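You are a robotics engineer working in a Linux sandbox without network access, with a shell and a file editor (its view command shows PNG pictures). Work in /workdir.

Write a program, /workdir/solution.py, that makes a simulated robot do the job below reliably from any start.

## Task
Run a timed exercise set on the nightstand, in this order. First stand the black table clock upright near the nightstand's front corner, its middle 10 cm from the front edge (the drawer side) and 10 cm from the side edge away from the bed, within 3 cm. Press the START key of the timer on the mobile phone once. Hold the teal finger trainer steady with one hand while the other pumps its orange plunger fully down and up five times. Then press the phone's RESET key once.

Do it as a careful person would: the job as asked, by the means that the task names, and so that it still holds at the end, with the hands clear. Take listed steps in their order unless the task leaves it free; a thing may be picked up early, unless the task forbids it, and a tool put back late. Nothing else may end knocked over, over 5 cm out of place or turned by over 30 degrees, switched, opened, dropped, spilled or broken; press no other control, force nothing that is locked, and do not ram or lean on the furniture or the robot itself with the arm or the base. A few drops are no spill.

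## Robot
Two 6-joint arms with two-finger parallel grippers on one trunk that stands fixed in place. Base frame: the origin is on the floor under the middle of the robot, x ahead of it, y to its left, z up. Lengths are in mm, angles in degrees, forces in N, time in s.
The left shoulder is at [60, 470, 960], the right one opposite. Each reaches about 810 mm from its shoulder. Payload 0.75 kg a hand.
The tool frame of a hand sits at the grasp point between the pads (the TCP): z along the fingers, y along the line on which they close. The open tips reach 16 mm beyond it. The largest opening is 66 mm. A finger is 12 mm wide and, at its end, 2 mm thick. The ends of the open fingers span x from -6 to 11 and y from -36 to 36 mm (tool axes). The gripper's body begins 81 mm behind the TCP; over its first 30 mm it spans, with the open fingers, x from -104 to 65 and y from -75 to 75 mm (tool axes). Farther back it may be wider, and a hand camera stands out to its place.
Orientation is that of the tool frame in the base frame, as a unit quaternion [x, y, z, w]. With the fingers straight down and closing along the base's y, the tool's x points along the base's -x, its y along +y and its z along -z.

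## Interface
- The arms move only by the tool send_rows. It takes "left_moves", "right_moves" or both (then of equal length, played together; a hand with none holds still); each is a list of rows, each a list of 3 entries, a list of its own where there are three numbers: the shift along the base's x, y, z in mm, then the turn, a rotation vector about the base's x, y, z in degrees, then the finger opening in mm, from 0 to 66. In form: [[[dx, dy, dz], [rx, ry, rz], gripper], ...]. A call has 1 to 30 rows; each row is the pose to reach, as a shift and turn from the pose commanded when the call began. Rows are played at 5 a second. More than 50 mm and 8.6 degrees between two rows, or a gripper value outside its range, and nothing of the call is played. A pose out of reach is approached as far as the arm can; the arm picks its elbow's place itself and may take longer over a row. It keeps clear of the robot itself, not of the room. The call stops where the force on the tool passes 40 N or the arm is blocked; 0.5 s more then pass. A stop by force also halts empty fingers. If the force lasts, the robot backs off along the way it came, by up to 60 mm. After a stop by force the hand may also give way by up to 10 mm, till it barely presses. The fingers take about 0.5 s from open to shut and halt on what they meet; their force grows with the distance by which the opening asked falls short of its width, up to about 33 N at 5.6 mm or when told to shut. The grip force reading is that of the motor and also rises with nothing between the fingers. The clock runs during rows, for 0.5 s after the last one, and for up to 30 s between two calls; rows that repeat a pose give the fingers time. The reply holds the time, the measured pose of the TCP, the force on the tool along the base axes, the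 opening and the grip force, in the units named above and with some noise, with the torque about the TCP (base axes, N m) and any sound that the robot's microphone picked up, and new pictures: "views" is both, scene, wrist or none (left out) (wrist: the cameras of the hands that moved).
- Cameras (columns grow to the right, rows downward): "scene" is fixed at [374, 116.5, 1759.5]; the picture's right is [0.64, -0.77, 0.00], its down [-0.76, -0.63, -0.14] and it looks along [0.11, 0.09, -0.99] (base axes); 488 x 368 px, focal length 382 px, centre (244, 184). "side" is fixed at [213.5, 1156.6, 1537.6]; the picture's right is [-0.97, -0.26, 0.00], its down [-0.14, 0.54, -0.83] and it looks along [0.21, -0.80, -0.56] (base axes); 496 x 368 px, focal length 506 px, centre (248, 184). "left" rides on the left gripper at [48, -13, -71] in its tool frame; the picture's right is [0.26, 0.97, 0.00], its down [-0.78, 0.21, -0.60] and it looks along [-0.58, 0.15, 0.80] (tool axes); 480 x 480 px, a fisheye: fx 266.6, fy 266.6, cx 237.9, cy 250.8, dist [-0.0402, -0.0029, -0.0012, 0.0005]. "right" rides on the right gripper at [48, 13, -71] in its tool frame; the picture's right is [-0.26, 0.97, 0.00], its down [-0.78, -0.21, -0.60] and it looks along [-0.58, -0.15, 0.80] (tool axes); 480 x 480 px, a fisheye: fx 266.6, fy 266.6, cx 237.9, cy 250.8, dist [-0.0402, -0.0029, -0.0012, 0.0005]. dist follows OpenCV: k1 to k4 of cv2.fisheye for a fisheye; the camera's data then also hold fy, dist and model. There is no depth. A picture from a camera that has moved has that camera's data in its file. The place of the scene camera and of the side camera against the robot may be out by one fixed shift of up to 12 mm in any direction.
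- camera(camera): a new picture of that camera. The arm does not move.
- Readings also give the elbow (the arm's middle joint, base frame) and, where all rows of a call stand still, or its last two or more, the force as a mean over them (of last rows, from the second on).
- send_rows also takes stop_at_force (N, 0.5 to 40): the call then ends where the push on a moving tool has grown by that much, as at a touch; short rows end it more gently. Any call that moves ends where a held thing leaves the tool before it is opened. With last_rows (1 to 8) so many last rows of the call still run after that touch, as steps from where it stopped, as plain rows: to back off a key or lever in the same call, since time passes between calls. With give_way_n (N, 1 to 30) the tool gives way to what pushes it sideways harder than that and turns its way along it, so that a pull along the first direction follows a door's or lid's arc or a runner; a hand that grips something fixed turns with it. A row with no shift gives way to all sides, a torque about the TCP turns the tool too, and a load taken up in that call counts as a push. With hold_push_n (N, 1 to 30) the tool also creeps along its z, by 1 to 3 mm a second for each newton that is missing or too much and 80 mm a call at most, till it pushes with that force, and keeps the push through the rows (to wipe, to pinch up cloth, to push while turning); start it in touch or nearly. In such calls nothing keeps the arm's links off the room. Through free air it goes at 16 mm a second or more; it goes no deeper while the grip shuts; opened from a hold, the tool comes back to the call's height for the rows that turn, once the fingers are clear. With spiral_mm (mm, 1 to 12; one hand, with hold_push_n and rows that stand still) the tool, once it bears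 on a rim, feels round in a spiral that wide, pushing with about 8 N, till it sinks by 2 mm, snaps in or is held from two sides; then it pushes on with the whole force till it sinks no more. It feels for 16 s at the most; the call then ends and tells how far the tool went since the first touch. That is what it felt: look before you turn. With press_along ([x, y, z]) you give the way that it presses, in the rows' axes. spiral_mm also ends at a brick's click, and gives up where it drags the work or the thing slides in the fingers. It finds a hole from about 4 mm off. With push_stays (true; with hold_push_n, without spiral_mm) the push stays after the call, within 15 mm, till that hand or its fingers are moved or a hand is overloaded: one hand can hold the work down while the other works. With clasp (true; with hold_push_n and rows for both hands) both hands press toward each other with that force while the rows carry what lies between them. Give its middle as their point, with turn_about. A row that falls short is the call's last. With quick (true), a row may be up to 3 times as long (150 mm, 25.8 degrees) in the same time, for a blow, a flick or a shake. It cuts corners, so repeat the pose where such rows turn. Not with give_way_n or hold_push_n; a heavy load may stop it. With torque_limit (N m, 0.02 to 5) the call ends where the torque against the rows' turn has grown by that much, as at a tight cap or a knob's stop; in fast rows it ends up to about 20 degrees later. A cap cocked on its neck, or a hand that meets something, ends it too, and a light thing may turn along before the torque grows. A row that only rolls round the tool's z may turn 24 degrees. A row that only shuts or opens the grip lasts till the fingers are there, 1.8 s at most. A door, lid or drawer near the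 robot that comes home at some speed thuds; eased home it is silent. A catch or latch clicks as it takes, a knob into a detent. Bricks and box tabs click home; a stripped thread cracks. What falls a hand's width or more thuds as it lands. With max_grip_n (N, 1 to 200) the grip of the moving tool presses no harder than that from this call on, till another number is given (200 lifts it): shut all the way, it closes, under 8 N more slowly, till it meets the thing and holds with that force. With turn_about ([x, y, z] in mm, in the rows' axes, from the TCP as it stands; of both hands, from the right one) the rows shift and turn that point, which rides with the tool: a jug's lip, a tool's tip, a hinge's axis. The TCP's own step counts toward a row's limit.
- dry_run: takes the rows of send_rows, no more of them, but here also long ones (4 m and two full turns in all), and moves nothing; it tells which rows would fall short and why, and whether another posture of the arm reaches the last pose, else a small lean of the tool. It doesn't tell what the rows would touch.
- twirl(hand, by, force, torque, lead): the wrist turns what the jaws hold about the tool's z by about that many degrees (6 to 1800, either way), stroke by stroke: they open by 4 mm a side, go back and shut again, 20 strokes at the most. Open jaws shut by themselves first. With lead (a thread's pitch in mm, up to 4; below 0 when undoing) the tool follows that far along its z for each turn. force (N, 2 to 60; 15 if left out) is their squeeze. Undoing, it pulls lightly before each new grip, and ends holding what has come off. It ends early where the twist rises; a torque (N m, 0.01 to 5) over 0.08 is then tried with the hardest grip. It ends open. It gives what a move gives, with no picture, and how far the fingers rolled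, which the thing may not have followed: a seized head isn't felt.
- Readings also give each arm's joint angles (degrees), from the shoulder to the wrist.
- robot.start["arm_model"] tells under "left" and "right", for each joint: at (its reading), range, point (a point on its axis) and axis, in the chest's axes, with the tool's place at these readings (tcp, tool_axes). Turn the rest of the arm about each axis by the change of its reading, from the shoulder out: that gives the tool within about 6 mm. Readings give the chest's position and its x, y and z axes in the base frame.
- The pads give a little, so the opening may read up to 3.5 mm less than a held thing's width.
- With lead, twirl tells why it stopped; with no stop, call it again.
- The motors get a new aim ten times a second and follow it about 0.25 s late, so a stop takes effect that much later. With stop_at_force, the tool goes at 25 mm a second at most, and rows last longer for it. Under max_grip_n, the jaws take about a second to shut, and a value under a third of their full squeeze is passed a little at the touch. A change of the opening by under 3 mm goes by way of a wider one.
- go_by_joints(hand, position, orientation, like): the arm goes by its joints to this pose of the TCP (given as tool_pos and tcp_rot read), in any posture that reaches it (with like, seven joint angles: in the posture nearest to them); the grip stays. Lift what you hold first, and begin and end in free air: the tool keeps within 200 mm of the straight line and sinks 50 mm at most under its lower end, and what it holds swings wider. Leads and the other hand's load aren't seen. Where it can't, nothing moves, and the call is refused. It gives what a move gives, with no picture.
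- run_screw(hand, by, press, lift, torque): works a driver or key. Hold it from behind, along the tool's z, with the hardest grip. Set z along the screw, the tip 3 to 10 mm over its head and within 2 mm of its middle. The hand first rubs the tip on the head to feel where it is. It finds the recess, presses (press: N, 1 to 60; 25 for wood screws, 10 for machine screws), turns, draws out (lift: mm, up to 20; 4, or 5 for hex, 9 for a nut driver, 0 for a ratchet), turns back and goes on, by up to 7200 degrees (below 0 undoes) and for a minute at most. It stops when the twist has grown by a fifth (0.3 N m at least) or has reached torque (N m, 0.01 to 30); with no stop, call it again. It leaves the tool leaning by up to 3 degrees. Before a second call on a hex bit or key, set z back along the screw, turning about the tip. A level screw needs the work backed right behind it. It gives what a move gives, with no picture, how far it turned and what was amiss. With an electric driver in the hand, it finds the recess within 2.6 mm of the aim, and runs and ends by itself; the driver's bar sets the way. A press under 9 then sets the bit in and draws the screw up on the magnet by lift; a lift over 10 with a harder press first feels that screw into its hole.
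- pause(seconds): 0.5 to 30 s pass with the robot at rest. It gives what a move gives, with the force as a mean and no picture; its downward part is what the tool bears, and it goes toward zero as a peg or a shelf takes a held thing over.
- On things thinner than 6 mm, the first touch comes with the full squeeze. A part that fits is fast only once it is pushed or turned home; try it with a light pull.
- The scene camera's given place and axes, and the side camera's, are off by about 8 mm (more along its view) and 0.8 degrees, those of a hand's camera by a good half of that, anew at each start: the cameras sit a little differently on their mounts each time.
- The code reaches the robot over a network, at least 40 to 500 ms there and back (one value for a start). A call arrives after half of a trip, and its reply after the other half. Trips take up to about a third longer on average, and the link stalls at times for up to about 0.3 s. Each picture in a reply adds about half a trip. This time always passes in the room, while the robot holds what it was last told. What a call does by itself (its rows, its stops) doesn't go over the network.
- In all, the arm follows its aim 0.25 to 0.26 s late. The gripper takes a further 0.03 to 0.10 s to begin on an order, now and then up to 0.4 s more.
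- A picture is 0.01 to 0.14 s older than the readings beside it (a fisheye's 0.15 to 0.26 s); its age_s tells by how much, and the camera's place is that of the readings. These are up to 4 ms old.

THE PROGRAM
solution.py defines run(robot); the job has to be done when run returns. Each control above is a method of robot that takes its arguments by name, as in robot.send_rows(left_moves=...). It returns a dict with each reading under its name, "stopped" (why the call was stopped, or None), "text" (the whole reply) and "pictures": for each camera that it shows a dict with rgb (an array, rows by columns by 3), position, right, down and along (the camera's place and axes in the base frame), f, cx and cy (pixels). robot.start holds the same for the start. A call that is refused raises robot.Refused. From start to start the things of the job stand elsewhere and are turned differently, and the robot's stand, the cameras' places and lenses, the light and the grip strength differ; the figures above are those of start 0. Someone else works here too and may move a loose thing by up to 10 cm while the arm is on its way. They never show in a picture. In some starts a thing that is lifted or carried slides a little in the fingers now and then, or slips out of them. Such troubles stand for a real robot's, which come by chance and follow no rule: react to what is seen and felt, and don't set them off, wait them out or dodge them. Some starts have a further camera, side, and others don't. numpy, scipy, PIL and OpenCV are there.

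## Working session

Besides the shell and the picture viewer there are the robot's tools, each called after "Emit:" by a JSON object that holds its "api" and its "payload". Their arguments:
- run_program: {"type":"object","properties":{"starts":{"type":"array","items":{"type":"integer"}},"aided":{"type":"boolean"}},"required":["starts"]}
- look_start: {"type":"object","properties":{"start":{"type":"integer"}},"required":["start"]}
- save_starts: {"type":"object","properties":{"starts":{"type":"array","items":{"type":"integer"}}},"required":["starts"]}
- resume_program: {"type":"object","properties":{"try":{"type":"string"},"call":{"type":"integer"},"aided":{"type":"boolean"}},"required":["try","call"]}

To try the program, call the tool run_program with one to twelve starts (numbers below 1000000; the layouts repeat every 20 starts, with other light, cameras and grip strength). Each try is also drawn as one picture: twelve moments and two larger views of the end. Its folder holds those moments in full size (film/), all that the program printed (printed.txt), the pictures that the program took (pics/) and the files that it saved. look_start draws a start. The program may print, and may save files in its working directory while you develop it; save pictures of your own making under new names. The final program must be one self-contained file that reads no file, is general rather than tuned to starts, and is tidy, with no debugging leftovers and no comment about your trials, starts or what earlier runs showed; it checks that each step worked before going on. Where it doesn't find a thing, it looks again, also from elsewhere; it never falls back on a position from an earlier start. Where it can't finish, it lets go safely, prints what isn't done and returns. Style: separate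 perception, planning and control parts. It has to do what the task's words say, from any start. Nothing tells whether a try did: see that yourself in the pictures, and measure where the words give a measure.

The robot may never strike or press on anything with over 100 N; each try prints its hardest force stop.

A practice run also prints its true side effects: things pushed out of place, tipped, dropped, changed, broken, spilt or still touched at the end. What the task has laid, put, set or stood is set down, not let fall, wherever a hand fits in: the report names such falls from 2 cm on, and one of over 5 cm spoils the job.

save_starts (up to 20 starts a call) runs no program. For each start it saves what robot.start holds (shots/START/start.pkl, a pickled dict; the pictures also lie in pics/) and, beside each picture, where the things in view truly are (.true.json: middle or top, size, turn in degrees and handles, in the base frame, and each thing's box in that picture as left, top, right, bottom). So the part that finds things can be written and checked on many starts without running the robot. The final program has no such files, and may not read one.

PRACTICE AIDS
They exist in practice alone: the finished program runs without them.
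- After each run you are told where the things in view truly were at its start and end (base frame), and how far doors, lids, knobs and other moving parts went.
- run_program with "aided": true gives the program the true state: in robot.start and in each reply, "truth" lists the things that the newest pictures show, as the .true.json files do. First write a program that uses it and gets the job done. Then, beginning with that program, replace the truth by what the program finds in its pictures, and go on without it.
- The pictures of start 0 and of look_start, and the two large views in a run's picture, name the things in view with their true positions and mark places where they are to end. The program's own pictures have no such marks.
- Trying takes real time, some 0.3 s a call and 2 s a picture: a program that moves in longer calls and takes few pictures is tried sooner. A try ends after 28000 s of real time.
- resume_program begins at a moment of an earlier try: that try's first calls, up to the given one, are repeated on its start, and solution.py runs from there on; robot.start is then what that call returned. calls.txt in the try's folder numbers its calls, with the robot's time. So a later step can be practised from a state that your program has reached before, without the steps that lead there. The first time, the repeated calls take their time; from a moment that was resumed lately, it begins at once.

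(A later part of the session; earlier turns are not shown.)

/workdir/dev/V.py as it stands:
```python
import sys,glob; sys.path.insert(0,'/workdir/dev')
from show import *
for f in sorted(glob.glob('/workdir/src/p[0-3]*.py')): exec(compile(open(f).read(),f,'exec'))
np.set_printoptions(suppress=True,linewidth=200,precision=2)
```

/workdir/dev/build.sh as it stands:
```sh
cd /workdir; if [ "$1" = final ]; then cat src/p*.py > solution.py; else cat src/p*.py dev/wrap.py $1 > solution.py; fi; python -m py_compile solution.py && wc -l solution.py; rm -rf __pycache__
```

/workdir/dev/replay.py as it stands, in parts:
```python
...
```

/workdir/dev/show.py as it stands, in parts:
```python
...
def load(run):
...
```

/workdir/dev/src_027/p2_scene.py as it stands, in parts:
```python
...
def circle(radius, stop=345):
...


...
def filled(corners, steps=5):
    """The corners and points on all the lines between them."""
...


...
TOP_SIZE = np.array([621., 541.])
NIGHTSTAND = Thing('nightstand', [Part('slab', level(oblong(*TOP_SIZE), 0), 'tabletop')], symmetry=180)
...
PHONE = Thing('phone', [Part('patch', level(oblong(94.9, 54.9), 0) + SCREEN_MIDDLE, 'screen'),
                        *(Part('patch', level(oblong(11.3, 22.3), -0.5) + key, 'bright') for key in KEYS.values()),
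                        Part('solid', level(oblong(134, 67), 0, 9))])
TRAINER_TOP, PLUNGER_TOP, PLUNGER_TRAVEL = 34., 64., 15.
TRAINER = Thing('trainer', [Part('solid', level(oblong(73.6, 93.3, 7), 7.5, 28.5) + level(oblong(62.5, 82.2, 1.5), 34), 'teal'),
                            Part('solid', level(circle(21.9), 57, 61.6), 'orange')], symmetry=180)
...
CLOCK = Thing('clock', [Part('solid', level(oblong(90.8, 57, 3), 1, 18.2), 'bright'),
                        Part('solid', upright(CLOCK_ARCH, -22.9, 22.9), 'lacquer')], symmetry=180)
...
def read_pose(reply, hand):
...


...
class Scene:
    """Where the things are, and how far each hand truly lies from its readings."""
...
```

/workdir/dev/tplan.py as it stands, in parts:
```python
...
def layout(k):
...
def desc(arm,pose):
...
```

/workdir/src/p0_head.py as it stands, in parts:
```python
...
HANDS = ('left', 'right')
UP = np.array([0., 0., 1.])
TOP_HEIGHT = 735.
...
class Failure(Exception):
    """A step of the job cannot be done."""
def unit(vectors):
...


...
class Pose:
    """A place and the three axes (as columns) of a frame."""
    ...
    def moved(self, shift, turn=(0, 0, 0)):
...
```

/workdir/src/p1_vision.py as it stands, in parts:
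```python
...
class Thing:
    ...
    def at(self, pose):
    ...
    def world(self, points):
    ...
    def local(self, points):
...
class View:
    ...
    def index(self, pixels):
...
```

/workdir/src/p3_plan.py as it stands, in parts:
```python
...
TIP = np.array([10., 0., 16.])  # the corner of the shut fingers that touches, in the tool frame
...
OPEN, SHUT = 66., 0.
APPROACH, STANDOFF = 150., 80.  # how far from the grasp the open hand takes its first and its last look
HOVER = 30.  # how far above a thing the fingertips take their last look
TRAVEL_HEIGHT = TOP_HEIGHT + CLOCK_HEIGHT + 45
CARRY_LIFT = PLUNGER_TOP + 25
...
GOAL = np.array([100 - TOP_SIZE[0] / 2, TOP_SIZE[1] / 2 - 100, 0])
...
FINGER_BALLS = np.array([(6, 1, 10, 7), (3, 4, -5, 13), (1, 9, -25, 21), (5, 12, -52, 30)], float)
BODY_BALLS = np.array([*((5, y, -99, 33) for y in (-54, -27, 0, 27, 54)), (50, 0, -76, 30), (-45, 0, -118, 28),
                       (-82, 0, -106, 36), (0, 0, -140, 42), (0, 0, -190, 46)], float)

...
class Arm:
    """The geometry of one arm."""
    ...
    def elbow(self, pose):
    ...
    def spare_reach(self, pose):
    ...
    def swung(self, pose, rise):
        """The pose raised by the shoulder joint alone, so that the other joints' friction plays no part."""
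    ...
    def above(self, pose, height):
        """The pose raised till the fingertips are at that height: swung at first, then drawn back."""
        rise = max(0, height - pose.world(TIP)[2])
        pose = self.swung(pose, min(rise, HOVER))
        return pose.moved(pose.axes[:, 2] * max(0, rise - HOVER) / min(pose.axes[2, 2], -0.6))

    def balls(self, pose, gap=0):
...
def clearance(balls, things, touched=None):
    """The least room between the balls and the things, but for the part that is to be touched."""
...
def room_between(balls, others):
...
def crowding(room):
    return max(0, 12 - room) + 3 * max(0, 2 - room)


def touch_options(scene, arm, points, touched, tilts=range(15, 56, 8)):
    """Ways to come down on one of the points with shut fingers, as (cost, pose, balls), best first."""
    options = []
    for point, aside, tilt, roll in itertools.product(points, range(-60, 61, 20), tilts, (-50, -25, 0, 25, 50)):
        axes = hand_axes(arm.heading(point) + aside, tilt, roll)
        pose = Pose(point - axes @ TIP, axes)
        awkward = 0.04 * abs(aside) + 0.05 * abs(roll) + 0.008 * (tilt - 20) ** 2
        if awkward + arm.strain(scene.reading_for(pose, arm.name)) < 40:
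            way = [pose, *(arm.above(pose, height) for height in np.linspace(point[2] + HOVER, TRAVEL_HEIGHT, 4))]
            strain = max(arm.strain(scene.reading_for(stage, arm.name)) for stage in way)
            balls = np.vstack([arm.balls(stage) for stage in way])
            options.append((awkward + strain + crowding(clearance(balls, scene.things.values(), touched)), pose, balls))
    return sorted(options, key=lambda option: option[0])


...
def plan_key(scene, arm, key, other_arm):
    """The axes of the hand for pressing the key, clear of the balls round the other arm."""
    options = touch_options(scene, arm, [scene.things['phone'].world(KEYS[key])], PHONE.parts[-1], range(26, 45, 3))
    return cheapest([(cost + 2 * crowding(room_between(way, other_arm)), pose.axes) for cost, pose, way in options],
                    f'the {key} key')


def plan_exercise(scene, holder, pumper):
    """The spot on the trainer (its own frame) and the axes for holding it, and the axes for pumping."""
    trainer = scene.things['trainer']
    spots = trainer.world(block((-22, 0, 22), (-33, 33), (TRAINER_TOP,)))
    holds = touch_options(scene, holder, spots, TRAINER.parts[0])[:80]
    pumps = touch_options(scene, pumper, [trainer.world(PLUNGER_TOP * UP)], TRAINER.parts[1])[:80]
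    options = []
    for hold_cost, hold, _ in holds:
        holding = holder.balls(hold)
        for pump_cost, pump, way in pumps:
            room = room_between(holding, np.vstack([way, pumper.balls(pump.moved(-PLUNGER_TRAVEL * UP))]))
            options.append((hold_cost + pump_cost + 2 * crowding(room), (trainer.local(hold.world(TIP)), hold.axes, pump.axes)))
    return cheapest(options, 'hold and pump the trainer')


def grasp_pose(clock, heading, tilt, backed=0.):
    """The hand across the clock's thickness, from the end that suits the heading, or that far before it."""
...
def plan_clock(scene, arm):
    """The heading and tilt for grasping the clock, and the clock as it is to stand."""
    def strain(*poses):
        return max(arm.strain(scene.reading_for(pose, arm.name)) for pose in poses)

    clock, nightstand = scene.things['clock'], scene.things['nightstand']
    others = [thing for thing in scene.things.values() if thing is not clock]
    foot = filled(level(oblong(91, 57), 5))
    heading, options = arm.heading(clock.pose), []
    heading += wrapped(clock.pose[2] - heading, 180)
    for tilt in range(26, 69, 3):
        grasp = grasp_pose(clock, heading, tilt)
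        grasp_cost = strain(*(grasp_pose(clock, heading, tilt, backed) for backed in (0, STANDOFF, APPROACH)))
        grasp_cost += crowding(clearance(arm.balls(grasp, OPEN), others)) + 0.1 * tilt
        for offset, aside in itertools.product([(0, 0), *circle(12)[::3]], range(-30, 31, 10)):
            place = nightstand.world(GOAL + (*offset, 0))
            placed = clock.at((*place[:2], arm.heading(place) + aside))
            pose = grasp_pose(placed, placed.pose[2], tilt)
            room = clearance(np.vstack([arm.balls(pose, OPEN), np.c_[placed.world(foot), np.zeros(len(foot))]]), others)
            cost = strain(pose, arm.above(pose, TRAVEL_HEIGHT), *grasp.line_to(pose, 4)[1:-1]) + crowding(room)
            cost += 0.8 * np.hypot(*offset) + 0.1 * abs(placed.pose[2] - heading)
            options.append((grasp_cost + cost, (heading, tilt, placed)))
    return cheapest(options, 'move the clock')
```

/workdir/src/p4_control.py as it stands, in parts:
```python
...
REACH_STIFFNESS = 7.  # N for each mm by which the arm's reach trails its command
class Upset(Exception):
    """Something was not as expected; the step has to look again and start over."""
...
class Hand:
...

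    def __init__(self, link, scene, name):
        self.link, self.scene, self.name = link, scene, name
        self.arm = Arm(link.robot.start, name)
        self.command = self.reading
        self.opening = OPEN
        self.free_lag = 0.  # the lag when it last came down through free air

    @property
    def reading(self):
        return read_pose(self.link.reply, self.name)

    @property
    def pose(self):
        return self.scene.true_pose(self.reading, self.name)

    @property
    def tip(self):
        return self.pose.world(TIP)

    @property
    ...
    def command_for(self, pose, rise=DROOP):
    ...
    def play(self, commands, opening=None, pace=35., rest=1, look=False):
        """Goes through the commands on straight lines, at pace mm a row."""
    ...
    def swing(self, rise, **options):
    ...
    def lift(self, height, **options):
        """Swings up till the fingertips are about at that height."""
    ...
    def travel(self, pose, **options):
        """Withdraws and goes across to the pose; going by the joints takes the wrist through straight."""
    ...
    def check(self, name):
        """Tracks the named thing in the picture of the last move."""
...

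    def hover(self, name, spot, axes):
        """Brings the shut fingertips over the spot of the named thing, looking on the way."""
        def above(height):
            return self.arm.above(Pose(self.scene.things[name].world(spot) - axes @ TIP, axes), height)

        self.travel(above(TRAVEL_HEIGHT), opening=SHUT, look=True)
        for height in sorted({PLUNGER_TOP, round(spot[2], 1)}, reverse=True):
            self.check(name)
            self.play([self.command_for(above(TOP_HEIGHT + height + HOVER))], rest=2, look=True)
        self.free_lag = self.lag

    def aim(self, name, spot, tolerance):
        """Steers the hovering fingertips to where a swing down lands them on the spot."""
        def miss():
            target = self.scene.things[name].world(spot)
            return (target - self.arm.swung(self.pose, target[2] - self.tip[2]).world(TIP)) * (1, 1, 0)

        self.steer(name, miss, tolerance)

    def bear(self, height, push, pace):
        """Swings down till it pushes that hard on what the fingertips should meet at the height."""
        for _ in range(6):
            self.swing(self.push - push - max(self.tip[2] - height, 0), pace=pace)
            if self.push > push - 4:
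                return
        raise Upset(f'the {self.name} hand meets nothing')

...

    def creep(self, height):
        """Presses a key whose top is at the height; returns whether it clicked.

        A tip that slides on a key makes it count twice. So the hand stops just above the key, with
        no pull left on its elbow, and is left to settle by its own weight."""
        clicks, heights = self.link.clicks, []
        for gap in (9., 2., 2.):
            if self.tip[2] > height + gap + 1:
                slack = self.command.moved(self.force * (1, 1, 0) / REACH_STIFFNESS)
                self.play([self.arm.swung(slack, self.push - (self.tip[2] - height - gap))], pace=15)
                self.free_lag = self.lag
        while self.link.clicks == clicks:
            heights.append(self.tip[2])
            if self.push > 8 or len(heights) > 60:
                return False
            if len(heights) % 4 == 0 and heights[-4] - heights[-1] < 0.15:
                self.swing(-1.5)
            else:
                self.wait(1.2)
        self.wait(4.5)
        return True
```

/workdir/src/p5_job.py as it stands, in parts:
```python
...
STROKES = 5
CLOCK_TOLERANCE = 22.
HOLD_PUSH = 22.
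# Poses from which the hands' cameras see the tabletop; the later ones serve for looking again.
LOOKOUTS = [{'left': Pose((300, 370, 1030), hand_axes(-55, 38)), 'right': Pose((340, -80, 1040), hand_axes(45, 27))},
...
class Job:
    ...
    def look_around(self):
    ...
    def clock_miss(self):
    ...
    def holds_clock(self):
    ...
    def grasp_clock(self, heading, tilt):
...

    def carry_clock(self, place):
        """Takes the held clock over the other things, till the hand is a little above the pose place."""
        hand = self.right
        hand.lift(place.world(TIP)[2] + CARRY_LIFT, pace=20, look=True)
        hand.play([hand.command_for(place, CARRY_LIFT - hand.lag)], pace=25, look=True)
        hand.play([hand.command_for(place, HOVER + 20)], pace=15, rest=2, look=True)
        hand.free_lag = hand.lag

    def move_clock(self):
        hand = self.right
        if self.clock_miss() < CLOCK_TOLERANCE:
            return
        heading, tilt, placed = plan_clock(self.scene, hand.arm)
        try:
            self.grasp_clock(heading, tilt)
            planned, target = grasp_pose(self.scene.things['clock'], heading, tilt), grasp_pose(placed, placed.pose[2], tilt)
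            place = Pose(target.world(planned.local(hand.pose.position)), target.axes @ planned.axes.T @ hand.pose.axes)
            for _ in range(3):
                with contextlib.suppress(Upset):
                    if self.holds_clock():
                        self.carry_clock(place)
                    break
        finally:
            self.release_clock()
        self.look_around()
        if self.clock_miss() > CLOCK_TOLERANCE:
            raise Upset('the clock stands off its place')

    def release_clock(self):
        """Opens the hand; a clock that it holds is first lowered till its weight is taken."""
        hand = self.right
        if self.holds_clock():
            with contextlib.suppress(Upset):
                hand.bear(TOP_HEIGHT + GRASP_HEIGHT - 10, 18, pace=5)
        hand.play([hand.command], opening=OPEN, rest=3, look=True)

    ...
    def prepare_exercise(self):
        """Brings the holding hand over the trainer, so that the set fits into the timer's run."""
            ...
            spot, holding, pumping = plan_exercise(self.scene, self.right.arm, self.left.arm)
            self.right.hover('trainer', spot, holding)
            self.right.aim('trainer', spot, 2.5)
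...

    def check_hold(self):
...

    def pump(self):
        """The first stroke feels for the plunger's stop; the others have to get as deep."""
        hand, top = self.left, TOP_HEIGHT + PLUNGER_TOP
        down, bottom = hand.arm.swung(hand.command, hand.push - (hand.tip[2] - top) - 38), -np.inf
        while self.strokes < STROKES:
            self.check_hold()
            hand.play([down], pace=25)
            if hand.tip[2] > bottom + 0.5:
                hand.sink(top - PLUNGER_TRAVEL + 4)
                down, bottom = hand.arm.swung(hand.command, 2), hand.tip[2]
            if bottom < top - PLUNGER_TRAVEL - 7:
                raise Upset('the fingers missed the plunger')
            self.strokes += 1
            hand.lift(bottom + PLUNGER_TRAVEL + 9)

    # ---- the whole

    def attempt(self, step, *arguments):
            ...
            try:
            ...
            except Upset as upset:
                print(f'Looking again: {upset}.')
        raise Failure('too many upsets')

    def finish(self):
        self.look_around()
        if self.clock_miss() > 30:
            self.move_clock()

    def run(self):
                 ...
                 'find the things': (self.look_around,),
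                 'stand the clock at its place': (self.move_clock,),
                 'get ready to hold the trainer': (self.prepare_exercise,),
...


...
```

View /workdir/dev/a.png

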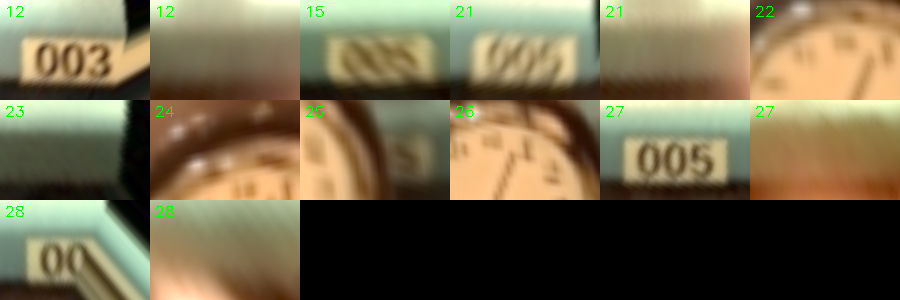

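```bash
cd /workdir && cat > dev/t.py <<'E'
from replay import *
for d in sorted(glob.glob('runs/'+sys.argv[1]+'*')):
    try: L=load(d[5:]+'/')
    except Exception: continue
    s=d[5:]; fl=None
    for t,r in L:
        if 'exercise/aim' in t or 'exercise/hover' in t: fl=read_pose(r,r['hand']).position[2]-r['cmd'][0][2]
        if 'pump' in t and 'lift' not in t:
            p=read_pose(r,'left'); o=unit((p.position-(60,470,960))*(1,1,0)); F=np.array(r['left_contact_force'])
            s+=f" {'s' if 'sink' in t else 'D'}{F@o:.0f},{F[2]:.0f}({p.position[2]-r['cmd'][0][2]-fl:.0f})"
    print(s)
E
python dev/t.py 028
python - <<'E'
def sub(f,a,b):
    s=open(f).read(); assert s.count(a)==1,(f,a,s.count(a)); open(f,'w').write(s.replace(a,b))
f='src/p3_plan.py'
sub(f,'''BODY_BALLS = np.array([*((5, y, -99, 33) for y in (-54, -27, 0, 27, 54)), (50, 0, -76, 30), (-45, 0, -118, 28),
                       (-82, 0, -106, 36), (0, 0, -140, 42), (0, 0, -190, 46)], float)''',
'''BODY_BALLS = np.array([*((x, y, -95, 26) for x in (-12, 22) for y in range(-60, 61, 30)), (50, 0, -76, 30),
                       (-45, 0, -118, 28), (-82, 0, -106, 36), (0, 0, -140, 42), (0, 0, -190, 46)], float)''')
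sub(f,'''def touch_options(scene, arm, points, touched, tilts=range(15, 56, 8)):
    """Ways to come down on one of the points with shut fingers, as (cost, pose, balls), best first."""''',
'''def touch_options(scene, arm, points, touched, depth=0., tilts=range(15, 56, 8)):
    """Ways to press shut fingers that deep into one of the points, as (cost, pose, balls), best first."""''')
sub(f,"way = [pose, *(arm.above","way = [arm.swung(pose, -depth), *(arm.above")
sub(f,"PHONE.parts[-1], range(26, 45, 3))","PHONE.parts[-1], tilts=range(26, 45, 3))")
sub(f,"TRAINER.parts[1])[:80]","TRAINER.parts[1], PLUNGER_TRAVEL)[:80]")
sub(f,"room = room_between(holding, np.vstack([way, pumper.balls(pump.moved(-PLUNGER_TRAVEL * UP))]))","room = room_between(holding, way)")
E
cat > dev/tplan3.py <<'E'
from tplan import *
start=pickle.load(open('shots/0/start.pkl','rb')); arms={h:Arm(start,h) for h in HANDS}
for k in range(20):
    TP=layout(k); sc=Scene(); sc.things={m.name:m.at(TP[m.name]) for m in(PHONE,TRAINER,CLOCK,NIGHTSTAND)}
    h,t,pl=plan_clock(sc,arms['right']); sc.things['clock']=pl; t0=time.time()
    spot,ha,pa=plan_exercise(sc,arms['right'],arms['left']); tr=sc.things['trainer']; dt=time.time()-t0
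    H=Pose(tr.world(spot)-ha@TIP,ha); P=arms['left'].swung(Pose(tr.world((0,0,64))-pa@TIP,pa),-15); a=arms['right'].balls(H); b=arms['left'].balls(P)
    off=sc.things['nightstand'].local((*pl.pose[:2],0))[:2]-GOAL[:2]
    print(f"{k} off {off.round()} y{pl.pose[2]:.0f} H {desc(arms['right'],H)} c{clearance(a,sc.things.values(),TRAINER.parts[0]):.0f} | P {desc(arms['left'],P)} c{clearance(b,[pl]):.0f} mut {room_between(a,b):.0f} T{dt:.1f}")
E
python dev/tplan3.py
```

```text
028_start12 D-16,22(28) s-14,26(34) D-14,26(33) s-21,31(38) D-18,28(37) s-23,32(42) s-2,5(49) D-8,16(24) s-4,18(29) s-18,22(34) D-18,24(34) s-0,30(40) D-17,25(38) s-21,30(44)
028_start15 D-20,18(24) s-19,20(30) D-16,16(28) D-18,16(28) D-9,15(30) s-9,16(34) s-16,21(40) D-29,25(38)
028_start21 D-13,16(22) s-15,20(27) D-7,16(26) s-12,20(32) D-9,20(30) D-16,22(30) D-10,20(30)
028_start22 D-8,16(23) s-15,20(29) D-14,18(27) D-2,19(27) D-16,18(27) D-3,18(27)
028_start23 D-19,20(25) s-11,22(31) D-14,21(28) D-9,19(28) D-17,21(28) D-17,21(29)
028_start24 D-5,16(23) s-7,19(28) D-9,15(26) D-13,18(27) D-6,16(26) D-3,16(26)
028_start25 D-8,15(25) s-10,19(29) s-26,22(35) D-18,19(33) D-12,18(33) D-10,19(33) D-15,18(33)
028_start26 D-11,20(24) s-13,26(30) D-17,23(28) D-16,22(28) D-17,22(28) D-14,22(28)
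028_start27 D-15,15(23) s-15,19(29) D-6,16(27) D-2,18(27) D-10,17(27) D2,19(27)
028_start28 D-6,16(23) s-9,19(28) s-14,21(34) D-7,23(32) D-19,24(32) D-17,23(32) D-15,22(32)
0 off [0. 0.] y40 H h86(41) t55 r25 sp55 b43 c14 | P h-44(-0) t14 r-25 sp38 b59 c12 mut 14 T1.1
1 off [0. 0.] y44 H h71(21) t55 r50 sp143 b25 c15 | P h-93(-44) t14 r-29 sp72 b56 c16 mut 13 T1.6
2 off [0. 0.] y44 H h73(19) t39 r-50 sp109 b22 c12 | P h-110(-64) t22 r-54 sp74 b59 c9 mut 15 T1.4
3 off [0. 0.] y31 H h33(-20) t39 r0 sp127 b21 c9 | P h-110(-61) t55 r48 sp60 b63 c4 mut 16 T1.7
4 off [0. 0.] y44 H h36(-21) t47 r-50 sp114 b20 c14 | P h-110(-63) t31 r-28 sp69 b59 c15 mut 19 T1.5
5 off [0. 0.] y49 H h87(41) t55 r25 sp71 b42 c14 | P h-66(-21) t22 r24 sp64 b47 c9 mut 12 T1.2
6 off [0. 0.] y47 H h41(-21) t47 r-50 sp115 b20 c14 | P h-111(-64) t22 r-54 sp121 b52 c11 mut 13 T1.4
7 off [0. 0.] y44 H h90(40) t55 r0 sp69 b42 c12 | P h-89(-43) t22 r-53 sp84 b49 c14 mut 14 T1.4
8 off [0. 0.] y44 H h36(-21) t47 r-50 sp88 b22 c12 | P h-107(-63) t39 r-52 sp80 b57 c12 mut 21 T1.3
9 off [0. 0.] y40 H h67(21) t47 r50 sp132 b20 c14 | P h-90(-43) t22 r-28 sp43 b57 c8 mut 19 T1.5
10 off [0. 0.] y44 H h38(-21) t47 r-50 sp125 b20 c14 | P h-111(-63) t22 r-29 sp85 b57 c8 mut 15 T1.5
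11 off [0. 0.] y47 H h40(-21) t47 r-50 sp114 b20 c14 | P h-112(-64) t22 r-29 sp112 b53 c14 mut 16 T1.4
12 off [0. 0.] y44 H h71(21) t47 r50 sp90 b21 c14 | P h-108(-64) t22 r-54 sp72 b59 c9 mut 15 T1.1
13 off [0. 0.] y47 H h74(21) t47 r50 sp65 b24 c14 | P h-85(-43) t22 r-28 sp129 b43 c19 mut 19 T0.9
14 off [0. 0.] y44 H h74(20) t55 r-50 sp106 b21 c15 | P h-65(-22) t14 r-2 sp78 b52 c14 mut 13 T1.0
15 off [0. 0.] y44 H h90(41) t47 r50 sp81 b40 c13 | P h-46(0) t22 r-0 sp99 b38 c14 mut 13 T1.4
16 off [0. 0.] y40 H h85(41) t39 r50 sp113 b37 c12 | P h-50(0) t30 r0 sp66 b35 c20 mut 14 T1.7
17 off [0. 0.] y44 H h52(0) t39 r0 sp64 b22 c11 | P h-103(-62) t47 r48 sp114 b56 c11 mut 28 T0.9
18 off [0. 0.] y40 H h47(0) t39 r0 sp70 b21 c9 | P h-104(-61) t47 r48 sp59 b61 c9 mut 26 T1.0
19 off [0. 0.] y45 H h89(41) t39 r50 sp93 b39 c12 | P h-71(-21) t30 r-26 sp113 b31 c12 mut 20 T1.8
```

```bash
cd /workdir && cat > dev/tplan4.py <<'E'
from tplan import *
start=pickle.load(open('shots/0/start.pkl','rb')); arms={h:Arm(start,h) for h in HANDS}
def crowding(room): return 1.5*max(0,16-room)+4*max(0,7-room)
import U,V; V.crowding=crowding
def cheapest(options,what):
    return min(options,key=lambda o:o[0],default=(999,None))
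for k in range(20):
    TP=layout(k); sc=Scene(); sc.things={m.name:m.at(TP[m.name]) for m in(PHONE,TRAINER,CLOCK,NIGHTSTAND)}
    s=f"{k}"; V.cheapest=cheapest
    pl=plan_clock(sc,arms['right'])[1][2]
    for off,ho,pu in (((0,0),'right','left'),((0,0),'left','right'),((0,10),'right','left'),((-10,0),'right','left'),((-7,7),'right','left')):
        sc.things['clock']=CLOCK.at((*sc.things['nightstand'].world(GOAL+(*off,0))[:2],pl.pose[2]))
        c,p=plan_exercise(sc,arms[ho],arms[pu]); tr=sc.things['trainer']
        if p is None: s+=' | none'; continue
        spot,ha,pa=p; H=Pose(tr.world(spot)-ha@TIP,ha); P=arms[pu].swung(Pose(tr.world((0,0,64))-pa@TIP,pa),-15); a=arms[ho].balls(H); b=arms[pu].balls(P)
        s+=f" | {c:3.0f} h{clearance(a,sc.things.values(),TRAINER.parts[0]):.0f} c{clearance(b,[sc.things['clock']]):.0f} m{room_between(a,b):.0f}"
    print(s)
E
python dev/tplan4.py
```

```text
0 |  37 h14 c14 m19 |  54 h10 c24 m28 |  31 h14 c11 m17 |  39 h14 c13 m19 |  33 h13 c9 m20
1 |  24 h15 c16 m22 |  29 h9 c36 m21 |  22 h14 c18 m17 |  24 h15 c15 m22 |  22 h14 c14 m17
2 |  36 h14 c9 m22 |  25 h12 c38 m30 |  27 h14 c14 m20 |  36 h14 c8 m22 |  27 h14 c16 m22
3 |  44 h15 c8 m20 |  20 h13 c33 m18 |  36 h15 c15 m27 |  41 h13 c11 m24 |  36 h15 c13 m20
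4 |  23 h14 c15 m19 |  27 h7 c70 m20 |  22 h14 c25 m19 |  23 h14 c14 m19 |  22 h14 c21 m19
5 |  36 h15 c10 m17 |  35 h12 c57 m24 |  28 h15 c20 m17 |  35 h15 c11 m17 |  28 h15 c16 m17
6 |  29 h15 c20 m23 |  19 h13 c51 m24 |  28 h14 c14 m16 |  31 h15 c14 m23 |  29 h15 c16 m23
7 |  21 h15 c16 m21 |  20 h12 c36 m22 |  17 h15 c17 m17 |  21 h15 c15 m21 |  18 h15 c18 m17
8 |  26 h14 c16 m24 |  27 h7 c36 m31 |  23 h14 c19 m20 |  26 h14 c16 m24 |  23 h14 c16 m20
9 |  38 h14 c12 m16 |  38 h9 c38 m30 |  26 h14 c14 m24 |  40 h14 c11 m16 |  29 h14 c14 m19
10 |  30 h15 c13 m17 |  28 h7 c44 m20 |  28 h15 c20 m17 |  31 h15 c13 m17 |  28 h15 c16 m17
11 |  25 h14 c14 m16 |  23 h13 c55 m31 |  23 h14 c24 m16 |  24 h14 c14 m16 |  23 h14 c21 m16
12 |  33 h15 c15 m15 |  39 h6 c24 m23 |  25 h15 c15 m15 |  32 h14 c11 m16 |  27 h14 c16 m15
13 |  22 h14 c19 m19 |  39 h7 c41 m34 |  21 h15 c18 m17 |  22 h14 c19 m19 |  21 h15 c17 m16
14 |  29 h11 c15 m19 |  25 h14 c30 m24 |  26 h11 c18 m19 |  29 h11 c15 m19 |  26 h11 c15 m19
15 |  24 h12 c16 m21 |  21 h12 c42 m22 |  23 h14 c17 m21 |  24 h12 c15 m21 |  24 h12 c22 m21
16 |  24 h13 c20 m27 |  31 h10 c94 m18 |  24 h13 c30 m27 |  24 h13 c19 m27 |  24 h13 c26 m27
17 |  38 h10 c11 m23 |  25 h12 c22 m32 |  31 h10 c13 m23 |  31 h13 c14 m28 |  32 h10 c15 m21
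18 |  41 h11 c9 m31 |  29 h11 c25 m17 |  31 h15 c14 m20 |  33 h11 c16 m28 |  33 h11 c14 m28
19 |  19 h14 c18 m25 |  29 h11 c24 m16 |  18 h14 c19 m17 |  19 h14 c18 m25 |  18 h14 c16 m17
```

```bash
cd /workdir && python - <<'E'
def sub(f,a,b):
    s=open(f).read(); assert s.count(a)==1,(f,a,s.count(a)); open(f,'w').write(s.replace(a,b))
f='src/p3_plan.py'
sub(f,"max(0, 12 - room) + 3 * max(0, 2 - room)","1.5 * max(0, 15 - room) + 4 * max(0, 7 - room)")
sub(f,"*circle(12)[::3]]","*circle(8)[::3]]")
sub(f,"            options.append((grasp_cost + cost,","            cost += 1.2 * (np.linalg.norm(nightstand.world(GOAL) - trainer) - np.linalg.norm(place - trainer))\n            options.append((grasp_cost + cost,")
sub(f,"    others = [thing for thing in scene.things.values() if thing is not clock]\n    foot =","    trainer = scene.things['trainer'].world((0, 0, 0))\n    others = [thing for thing in scene.things.values() if thing is not clock]\n    foot =")
E
cat > dev/tplan5.py <<'E'
from tplan import *
import V
start=pickle.load(open('shots/0/start.pkl','rb')); arms={h:Arm(start,h) for h in HANDS}
V.cheapest=lambda options,what: min(options,key=lambda o:o[0],default=(999,None))
rng=np.random.default_rng(int(sys.argv[1])); res=[]
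def free(th,sc,m=8):
    foot=th.world(filled([c for p in th.parts if p.kind=='solid' for c in p.corners if c[2]<20],3))
    if (abs(sc.things['nightstand'].local(foot)[:,:2])>TOP_SIZE/2-5).any(): return False
    return clearance(np.c_[foot,0*foot[:,0]],[t for t in sc.things.values() if t.name not in(th.name,'nightstand')])>m
if __name__=='__main__':
  for k in list(range(20))*2:
    TP=layout(k); sc=Scene(); sc.things={m.name:m.at(TP[m.name]) for m in(PHONE,TRAINER,CLOCK,NIGHTSTAND)}
    c0,(h,t,pl)=plan_clock(sc,arms['right']); sc.things['clock']=pl
    while 1:
        a=rng.uniform(0,7); d=rng.uniform(50,100); tr=TRAINER.at(TP['trainer']+(d*np.cos(a),d*np.sin(a),rng.uniform(-10,10)))
        if free(tr,sc): break
    sc.things['trainer']=tr; uw=sc.things['nightstand'].local((*tr.pose[:2],0))[:2]*(1,-1)+TOP_SIZE/2
    s=f"{k} ck{c0:.0f} {uw.round()} d{np.linalg.norm(tr.pose[:2]-pl.pose[:2]):.0f}"
    for ho,pu in (('right','left'),('left','right')):
        c,p=plan_exercise(sc,arms[ho],arms[pu])
        if p is None: s+=' | none'; continue
        spot,ha,pa=p; H=Pose(tr.world(spot)-ha@TIP,ha); P=arms[pu].swung(Pose(tr.world((0,0,64))-pa@TIP,pa),-15); a=arms[ho].balls(H); b=arms[pu].balls(P)
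        s+=f" | {c:3.0f} h{clearance(a,sc.things.values(),TRAINER.parts[0]):.0f} c{clearance(b,[sc.things['clock']]):.0f} m{room_between(a,b):.0f} sp{arms[ho].spare_reach(H):.0f},{arms[pu].spare_reach(P):.0f}"
    print(s)
E
python dev/tplan5.py 0
```

```text
0 ck4 [ 48. 256.] d172 |  16 h14 c31 m22 sp102,62 |  32 h8 c64 m19 sp47,83
1 ck7 [125. 281.] d191 |  17 h15 c51 m17 sp72,87 |  33 h11 c85 m26 sp82,55
2 ck7 [100. 265.] d173 |  22 h13 c49 m15 sp100,71 |  18 h12 c70 m20 sp67,56
3 ck1 [ 60. 297.] d209 |  32 h12 c40 m30 sp49,44 |  20 h13 c128 m18 sp66,72
4 ck7 [109. 284.] d192 |  25 h14 c57 m17 sp71,78 |  19 h14 c87 m28 sp95,49
5 ck20 [127. 169.] d82 |  75 h15 c2 m24 sp41,70 |  80 h14 c14 m36 sp76,18
6 ck11 [114. 250.] d159 |  19 h14 c23 m20 sp72,161 |  24 h13 c59 m33 sp102,56
7 ck6 [129. 319.] d229 |  29 h9 c42 m18 sp49,75 |  34 h12 c114 m33 sp45,53
8 ck6 [103. 305.] d213 |  29 h14 c65 m15 sp91,51 |  20 h15 c106 m34 sp71,55
9 ck5 [ 70. 321.] d231 |  25 h12 c23 m26 sp70,47 |  21 h14 c144 m31 sp62,77
10 ck7 [133. 258.] d169 |  24 h13 c31 m25 sp68,102 |  23 h14 c65 m34 sp122,46
11 ck11 [103. 279.] d187 |  20 h14 c62 m17 sp82,78 |  18 h14 c83 m29 sp151,49
12 ck6 [109. 299.] d207 |  18 h14 c60 m18 sp83,63 |  24 h12 c100 m19 sp86,50
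13 ck11 [133. 307.] d217 |  17 h15 c80 m20 sp65,78 |  33 h14 c105 m31 sp109,46
14 ck6 [ 62. 268.] d180 |  16 h14 c39 m22 sp70,101 |  18 h12 c73 m19 sp94,69
15 ck6 [126. 267.] d177 |  18 h14 c40 m19 sp66,94 |  27 h11 c73 m23 sp117,53
16 ck5 [100. 277.] d185 |  23 h12 c30 m16 sp80,59 |  19 h14 c80 m32 sp62,58
17 ck6 [ 61. 278.] d186 |  24 h14 c58 m18 sp71,64 |  16 h12 c103 m15 sp94,86
18 ck4 [ 59. 233.] d147 |  23 h14 c15 m20 sp68,58 |  29 h9 c29 m17 sp40,64
19 ck3 [ 66. 296.] d206 |  13 h14 c60 m19 sp130,70 |  22 h14 c139 m23 sp129,66
0 ck4 [146. 284.] d197 |  25 h14 c33 m17 sp45,59 |  43 h7 c110 m32 sp105,41
1 ck7 [106. 239.] d147 |  17 h15 c22 m19 sp90,97 |  33 h10 c46 m28 sp54,47
2 ck7 [ 87. 293.] d202 |  21 h13 c55 m23 sp77,76 |  17 h13 c96 m16 sp84,71
3 ck1 [117. 293.] d202 |  30 h14 c37 m25 sp68,52 |  16 h15 c92 m15 sp87,66
4 ck7 [ 96. 304.] d212 |  24 h13 c54 m18 sp71,66 |  16 h14 c105 m31 sp82,62
5 ck20 [120. 243.] d153 |  28 h15 c19 m15 sp58,64 |  55 h12 c71 m33 sp67,17
6 ck11 [124. 267.] d177 |  19 h14 c42 m19 sp63,143 |  24 h13 c75 m33 sp86,49
7 ck6 [150. 277.] d192 |  26 h15 c49 m17 sp75,82 |  41 h10 c78 m31 sp81,31
8 ck6 [140. 290.] d201 |  27 h15 c61 m19 sp88,71 |  27 h14 c89 m34 sp79,41
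9 ck5 [113. 252.] d161 |  19 h14 c24 m19 sp79,59 |  27 h12 c56 m31 sp62,45
10 ck7 [109. 244.] d153 |  20 h14 c18 m22 sp85,117 |  25 h11 c51 m22 sp94,45
11 ck11 [ 64. 310.] d221 |  23 h14 c78 m23 sp125,59 |  13 h14 c110 m20 sp123,65
12 ck6 [ 45. 221.] d140 |  19 h15 c19 m15 sp105,74 |  26 h9 c40 m22 sp69,80
13 ck11 [ 76. 311.] d220 |  15 h14 c57 m22 sp73,108 |  25 h14 c112 m30 sp106,79
14 ck6 [133. 306.] d217 |  29 h15 c56 m24 sp95,78 |  31 h12 c102 m33 sp58,49
15 ck6 [104. 196.] d104 |  63 h14 c3 m13 sp95,87 |  31 h10 c16 m32 sp100,42
16 ck5 [109. 254.] d162 |  23 h14 c24 m16 sp107,65 |  25 h7 c88 m29 sp71,61
17 ck6 [101. 268.] d174 |  24 h13 c40 m18 sp76,94 |  18 h14 c70 m31 sp117,55
18 ck4 [104. 279.] d187 |  22 h12 c32 m15 sp74,57 |  21 h13 c81 m33 sp63,54
19 ck3 [ 64. 191.] d106 |  34 h15 c7 m19 sp176,87 |  20 h11 c27 m16 sp101,104
```

```bash
cd /workdir && python - <<'E'
def sub(f,a,b):
    s=open(f).read(); assert s.count(a)==1,(f,a,s.count(a)); open(f,'w').write(s.replace(a,b))
def between(f,a,b,new):
    s=open(f).read(); i=s.index(a); j=s.index(b,i) if b else len(s); open(f,'w').write(s[:i]+new+s[j:])
f='src/p3_plan.py'
sub(f,"HOVER = 30.  # how far above a thing the fingertips take their last look\n",
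"HOVER = 30.  # how far above a key or the plunger the fingertips take their last look\nHOLD_HOVER = PLUNGER_TOP - TRAINER_TOP + 18  # the same for the trainer's body, clear of the plunger\n")
sub(f,"pose = self.swung(pose, min(rise, HOVER))","pose = self.swung(pose, min(rise, HOLD_HOVER))")
sub(f,"max(0, rise - HOVER)","max(0, rise - HOLD_HOVER)")
f='src/p4_control.py'
sub(f,'''    @property
    def force(self):
        return np.array(self.link.reply[self.name + '_contact_force'])
''','''    @property
    def slack(self):
        """The command, shifted so that no pull is left on the elbow."""
        return self.command.moved(np.multiply(self.link.reply[self.name + '_contact_force'], (1, 1, 0)) / REACH_STIFFNESS)
''')
between(f,"    def hover(","    def aim(",'''    def hover(self, name, spot, axes, height=HOVER):
        """Brings the shut fingertips that high over the spot of the named thing, looking on the way."""
        def above(rise):
            point = self.scene.things[name].world(spot)
            return self.arm.above(Pose(point - axes @ TIP, axes), point[2] + rise)

        self.travel(above(TRAVEL_HEIGHT - TOP_HEIGHT - spot[2]), opening=SHUT, look=True)
        for rise in sorted({height, max(height, PLUNGER_TOP - spot[2] + HOVER)}, reverse=True):
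            self.check(name)
            self.play([self.command_for(above(rise))], rest=2, look=True)
        self.free_lag = self.lag

''')
between(f,"    def bear(","    def creep(",'''    def lowered(self, height, push=0.):
        """The command that swings the fingertips down to the height, and pushes that hard there."""
        return self.arm.swung(self.slack, self.push - push - max(self.tip[2] - height, 0))

    def bear(self, height, push, pace):
        """Swings down till it pushes that hard on what the fingertips should meet at the height."""
        for _ in range(6):
            self.play([self.lowered(height, push)], pace=pace)
            if self.push > push - 4:
                return
        raise Upset(f'the {self.name} hand meets nothing')

    def sink(self, height):
        """Swings down in steps till the fingertips, at most at that height, are at a hard stop."""
        while self.push < 42:
            before = self.tip[2]
            self.swing(-6, pace=10)
            if before - self.tip[2] < 0.7 and self.tip[2] < height:
                return

''')
sub(f,'''        for gap in (9., 2., 2.):
            if self.tip[2] > height + gap + 1:
                slack = self.command.moved(self.force * (1, 1, 0) / REACH_STIFFNESS)
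                self.play([self.arm.swung(slack, self.push - (self.tip[2] - height - gap))], pace=15)
''','''        for gap in (10., 3., 3.):
            if self.tip[2] > height + gap + 1:
                self.play([self.lowered(height + gap)], pace=15)
''')
f='src/p5_job.py'
sub(f,"HOLD_PUSH = 22.\n","HOLD_PUSH, PUMP_PUSH = 22., 23.\n")
sub(f,"self.right.hover('trainer', spot, holding)","self.right.hover('trainer', spot, holding, HOLD_HOVER)")
between(f,"    def pump(","    # ---- the whole",'''    def pump(self):
        """The first stroke feels for the plunger's stop; the others have to get as deep."""
        hand, stop = self.left, TOP_HEIGHT + PLUNGER_TOP - PLUNGER_TRAVEL
        down, bottom = hand.lowered(stop, PUMP_PUSH), -np.inf
        while self.strokes < STROKES:
            self.check_hold()
            with contextlib.suppress(Upset):  # after a stop by force, too, the depth tells
                hand.play([down], pace=25)
                if hand.tip[2] > bottom + 0.5:
                    hand.sink(stop + 1.5)
                    down, bottom = hand.arm.swung(hand.command, 2), hand.tip[2]
            if not stop - 7 < hand.tip[2] < stop + 3:
                raise Upset('the plunger did not go fully down')
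            self.strokes += 1
            hand.lift(hand.tip[2] + PLUNGER_TRAVEL + 9)

''')
between(f,"    def carry_clock(","    def release_clock(",'''    def carry_clock(self, place):
        """Takes the held clock over the other things, till the hand is a little above the pose place."""
        hand = self.right
        for _ in range(3):
            with contextlib.suppress(Upset):
                hand.lift(place.world(TIP)[2] + CARRY_LIFT, pace=20, look=True)
                hand.play([hand.command_for(place, CARRY_LIFT - hand.lag)], pace=25, look=True)
                hand.play([hand.command_for(place, HOVER + 20)], pace=15, rest=2, look=True)
                hand.free_lag = hand.lag
                return
            if not self.holds_clock():
                raise Upset('the clock slipped out of the fingers')

    def move_clock(self):
        hand = self.right
        heading, tilt, placed = plan_clock(self.scene, hand.arm)
        try:
            self.grasp_clock(heading, tilt)
            planned, target = grasp_pose(self.scene.things['clock'], heading, tilt), grasp_pose(placed, placed.pose[2], tilt)
            self.carry_clock(Pose(target.world(planned.local(hand.pose.position)), target.axes @ planned.axes.T @ hand.pose.axes))
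        finally:
            self.release_clock()

    def place_clock(self, tolerance):
        """Moves the clock till it is seen standing within tolerance of its place."""
        moves = 0
        while self.clock_miss() > tolerance:
            if moves == 3:
                raise Failure('the clock does not come to stand at its place')
            self.move_clock()
            self.look_around()
            moves += 1

''')
sub(f,"CLOCK_TOLERANCE = 22.\n","")
sub(f,'''        if self.clock_miss() > 30:
            self.move_clock()
''','''        self.place_clock(30.)
''')
sub(f,"(self.move_clock,),","(self.place_clock, 22.),")
sub(f,"print(f'Looking again: {upset}.')","print(f'Setback: {upset}.')")
sub(f,"raise Failure('too many upsets')","raise Failure('too many setbacks')")
E
sh dev/build.sh; python dev/tplan3.py | cut -c1-120
```

```text
1253 solution.py
0 off [-0.  8.] y40 H h86(41) t55 r50 sp53 b44 c15 | P h-44(0) t14 r0 sp37 b60 c14 mut 15 T1.3
1 off [-0.  8.] y44 H h71(21) t47 r50 sp129 b20 c14 | P h-91(-43) t22 r-28 sp93 b48 c16 mut 17 T2.0
2 off [-0.  8.] y44 H h17(-41) t55 r-50 sp82 b42 c14 | P h-110(-64) t22 r-54 sp74 b59 c17 mut 22 T1.7
3 off [-0.  8.] y31 H h108(60) t55 r-50 sp92 b59 c15 | P h-71(-22) t22 r-52 sp56 b48 c14 mut 27 T2.0
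4 off [-0.  8.] y44 H h36(-21) t47 r-50 sp114 b20 c14 | P h-110(-63) t31 r-28 sp69 b59 c22 mut 19 T1.8
5 off [-0.  8.] y49 H h67(21) t55 r50 sp109 b23 c15 | P h-87(-42) t22 r-3 sp47 b56 c18 mut 17 T1.4
6 off [-0.  8.] y48 H h41(-21) t55 r-50 sp130 b24 c15 | P h-114(-66) t14 r-31 sp111 b55 c20 mut 23 T1.7
7 off [-0.  8.] y44 H h90(41) t55 r50 sp64 b43 c15 | P h-46(-0) t22 r-0 sp106 b37 c15 mut 17 T1.6
8 off [-0.  8.] y44 H h36(-21) t55 r-50 sp103 b23 c14 | P h-108(-63) t31 r-28 sp74 b58 c17 mut 20 T1.6
9 off [-0.  8.] y40 H h67(21) t47 r50 sp132 b20 c14 | P h-90(-43) t22 r-28 sp43 b57 c16 mut 19 T1.9
10 off [-0.  8.] y44 H h38(-21) t55 r-50 sp139 b25 c15 | P h-113(-65) t14 r-31 sp72 b61 c21 mut 17 T1.8
11 off [-0.  8.] y48 H h40(-21) t47 r-50 sp114 b20 c14 | P h-112(-64) t22 r-29 sp112 b53 c21 mut 16 T1.8
12 off [-0.  8.] y44 H h71(21) t55 r50 sp105 b23 c15 | P h-67(-22) t14 r-2 sp87 b50 c15 mut 15 T1.4
13 off [-0.  8.] y48 H h39(-21) t55 r-50 sp72 b22 c15 | P h-106(-63) t22 r-4 sp110 b53 c17 mut 17 T1.1
14 off [-0.  8.] y44 H h70(21) t55 r50 sp61 b22 c11 | P h-85(-43) t22 r-28 sp89 b48 c16 mut 19 T1.2
15 off [-0.  8.] y44 H h70(21) t47 r50 sp117 b20 c14 | P h-67(-21) t30 r-1 sp120 b30 c15 mut 21 T1.7
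16 off [-0.  8.] y40 H h85(41) t47 r50 sp126 b38 c13 | P h-50(0) t30 r0 sp66 b35 c27 mut 27 T2.0
17 off [-6.  6.] y44 H h76(20) t47 r-50 sp71 b22 c10 | P h-104(-62) t39 r48 sp108 b54 c14 mut 21 T1.1
18 off [-0.  8.] y40 H h67(21) t55 r50 sp94 b22 c15 | P h-64(-22) t22 r-52 sp59 b48 c12 mut 20 T1.2
19 off [-0.  8.] y56 H h89(41) t47 r50 sp106 b39 c14 | P h-50(-0) t30 r-0 sp121 b25 c15 mut 20 T2.2
```

```bash
cd /workdir && python - <<'E'
def sub(f,a,b):
    s=open(f).read(); assert s.count(a)==1,(f,a,s.count(a)); open(f,'w').write(s.replace(a,b))
f='src/p3_plan.py'
sub(f,"""            options.append((awkward + strain + crowding(clearance(balls, scene.things.values(), touched)), pose, balls))
""","""            body = arm.balls(way[0])[2 * len(FINGER_BALLS):]
            room = min(clearance(balls, scene.things.values(), touched), clearance(body, scene.things.values()))
            options.append((awkward + strain + crowding(room), pose, balls))
""")
E
sh dev/build.sh; python dev/tplan3.py | cut -c1-120 | awk '{print $1,$6,$7,$8,$9,$10,$11,$12,$13,$14,$15,$16,$17,$18,$19,$20,$21,$22}'; python dev/tplan2.py | awk '{print $1,$(NF-6),$(NF-5),$(NF-4),$NF}' | tr '\n' ';'
```

```text
1255 solution.py
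0 H h86(41) t55 r50 sp53 b44 c15 | P h-44(0) t14 r0 sp37 b60 c14 mut 15
1 H h71(21) t47 r50 sp129 b20 c14 | P h-91(-43) t22 r-28 sp93 b48 c16 mut 17
2 H h17(-41) t55 r-50 sp82 b42 c14 | P h-110(-64) t22 r-54 sp74 b59 c17 mut 22
3 H h108(60) t55 r-50 sp92 b59 c15 | P h-71(-22) t22 r-52 sp56 b48 c14 mut 27
4 H h36(-21) t47 r-50 sp114 b20 c14 | P h-110(-63) t31 r-28 sp69 b59 c22 mut 19
5 H h67(21) t55 r50 sp109 b23 c15 | P h-87(-42) t22 r-3 sp47 b56 c18 mut 17
6 H h41(-21) t55 r-50 sp130 b24 c15 | P h-114(-66) t14 r-31 sp111 b55 c20 mut 23
7 H h90(41) t55 r50 sp64 b43 c15 | P h-46(-0) t22 r-0 sp106 b37 c15 mut 17
8 H h36(-21) t55 r-50 sp103 b23 c14 | P h-108(-63) t31 r-28 sp74 b58 c17 mut 20
9 H h67(21) t47 r50 sp132 b20 c14 | P h-90(-43) t22 r-28 sp43 b57 c16 mut 19
10 H h38(-21) t55 r-50 sp139 b25 c15 | P h-113(-65) t14 r-31 sp72 b61 c21 mut 17
11 H h40(-21) t47 r-50 sp114 b20 c14 | P h-112(-64) t22 r-29 sp112 b53 c21 mut 16
12 H h71(21) t55 r50 sp105 b23 c15 | P h-67(-22) t14 r-2 sp87 b50 c15 mut 15
13 H h39(-21) t55 r-50 sp72 b22 c15 | P h-106(-63) t22 r-4 sp110 b53 c17 mut 17
14 H h70(21) t55 r50 sp61 b22 c11 | P h-85(-43) t22 r-28 sp89 b48 c16 mut 19
15 H h70(21) t47 r50 sp117 b20 c14 | P h-67(-21) t30 r-1 sp120 b30 c15 mut 21
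16 H h85(41) t47 r50 sp126 b38 c13 | P h-50(0) t30 r0 sp66 b35 c27 mut 27
17 H h76(20) t47 r-50 sp71 b22 c10 | P h-104(-62) t39 r48 sp108 b54 c14 mut 21
18 H h67(21) t55 r50 sp94 b22 c15 | P h-64(-22) t22 r-52 sp59 b48 c12 mut 20
19 H h89(41) t47 r50 sp106 b39 c14 | P h-50(-0) t30 r-0 sp121 b25 c15 mut 20
0 h-34(-0) t35 r-25 45;1 h-33(-0) t26 r0 82;2 h-33(-0) t26 r0 65;3 h-39(0) t35 r-0 62;4 h-33(-0) t26 r0 64;5 h-30(0) t38 r0 91;6 h-32(0) t26 r0 78;7 h-33(-0) t26 r0 54;8 h-33(-0) t26 r0 45;9 h-34(-0) t35 r-0 82;10 h-33(-0) t26 r0 82;11 h-32(0) t26 r0 75;12 h-33(-0) t26 r0 49;13 h-32(0) t26 r0 21;14 h-33(-0) t26 r0 19;15 h-33(-0) t26 r0 73;16 h-34(-0) t35 r-0 115;17 h-33(-0) t26 r0 15;18 h-54(-20) t38 r0 65;19 h-38(0) t26 r0 61;
```

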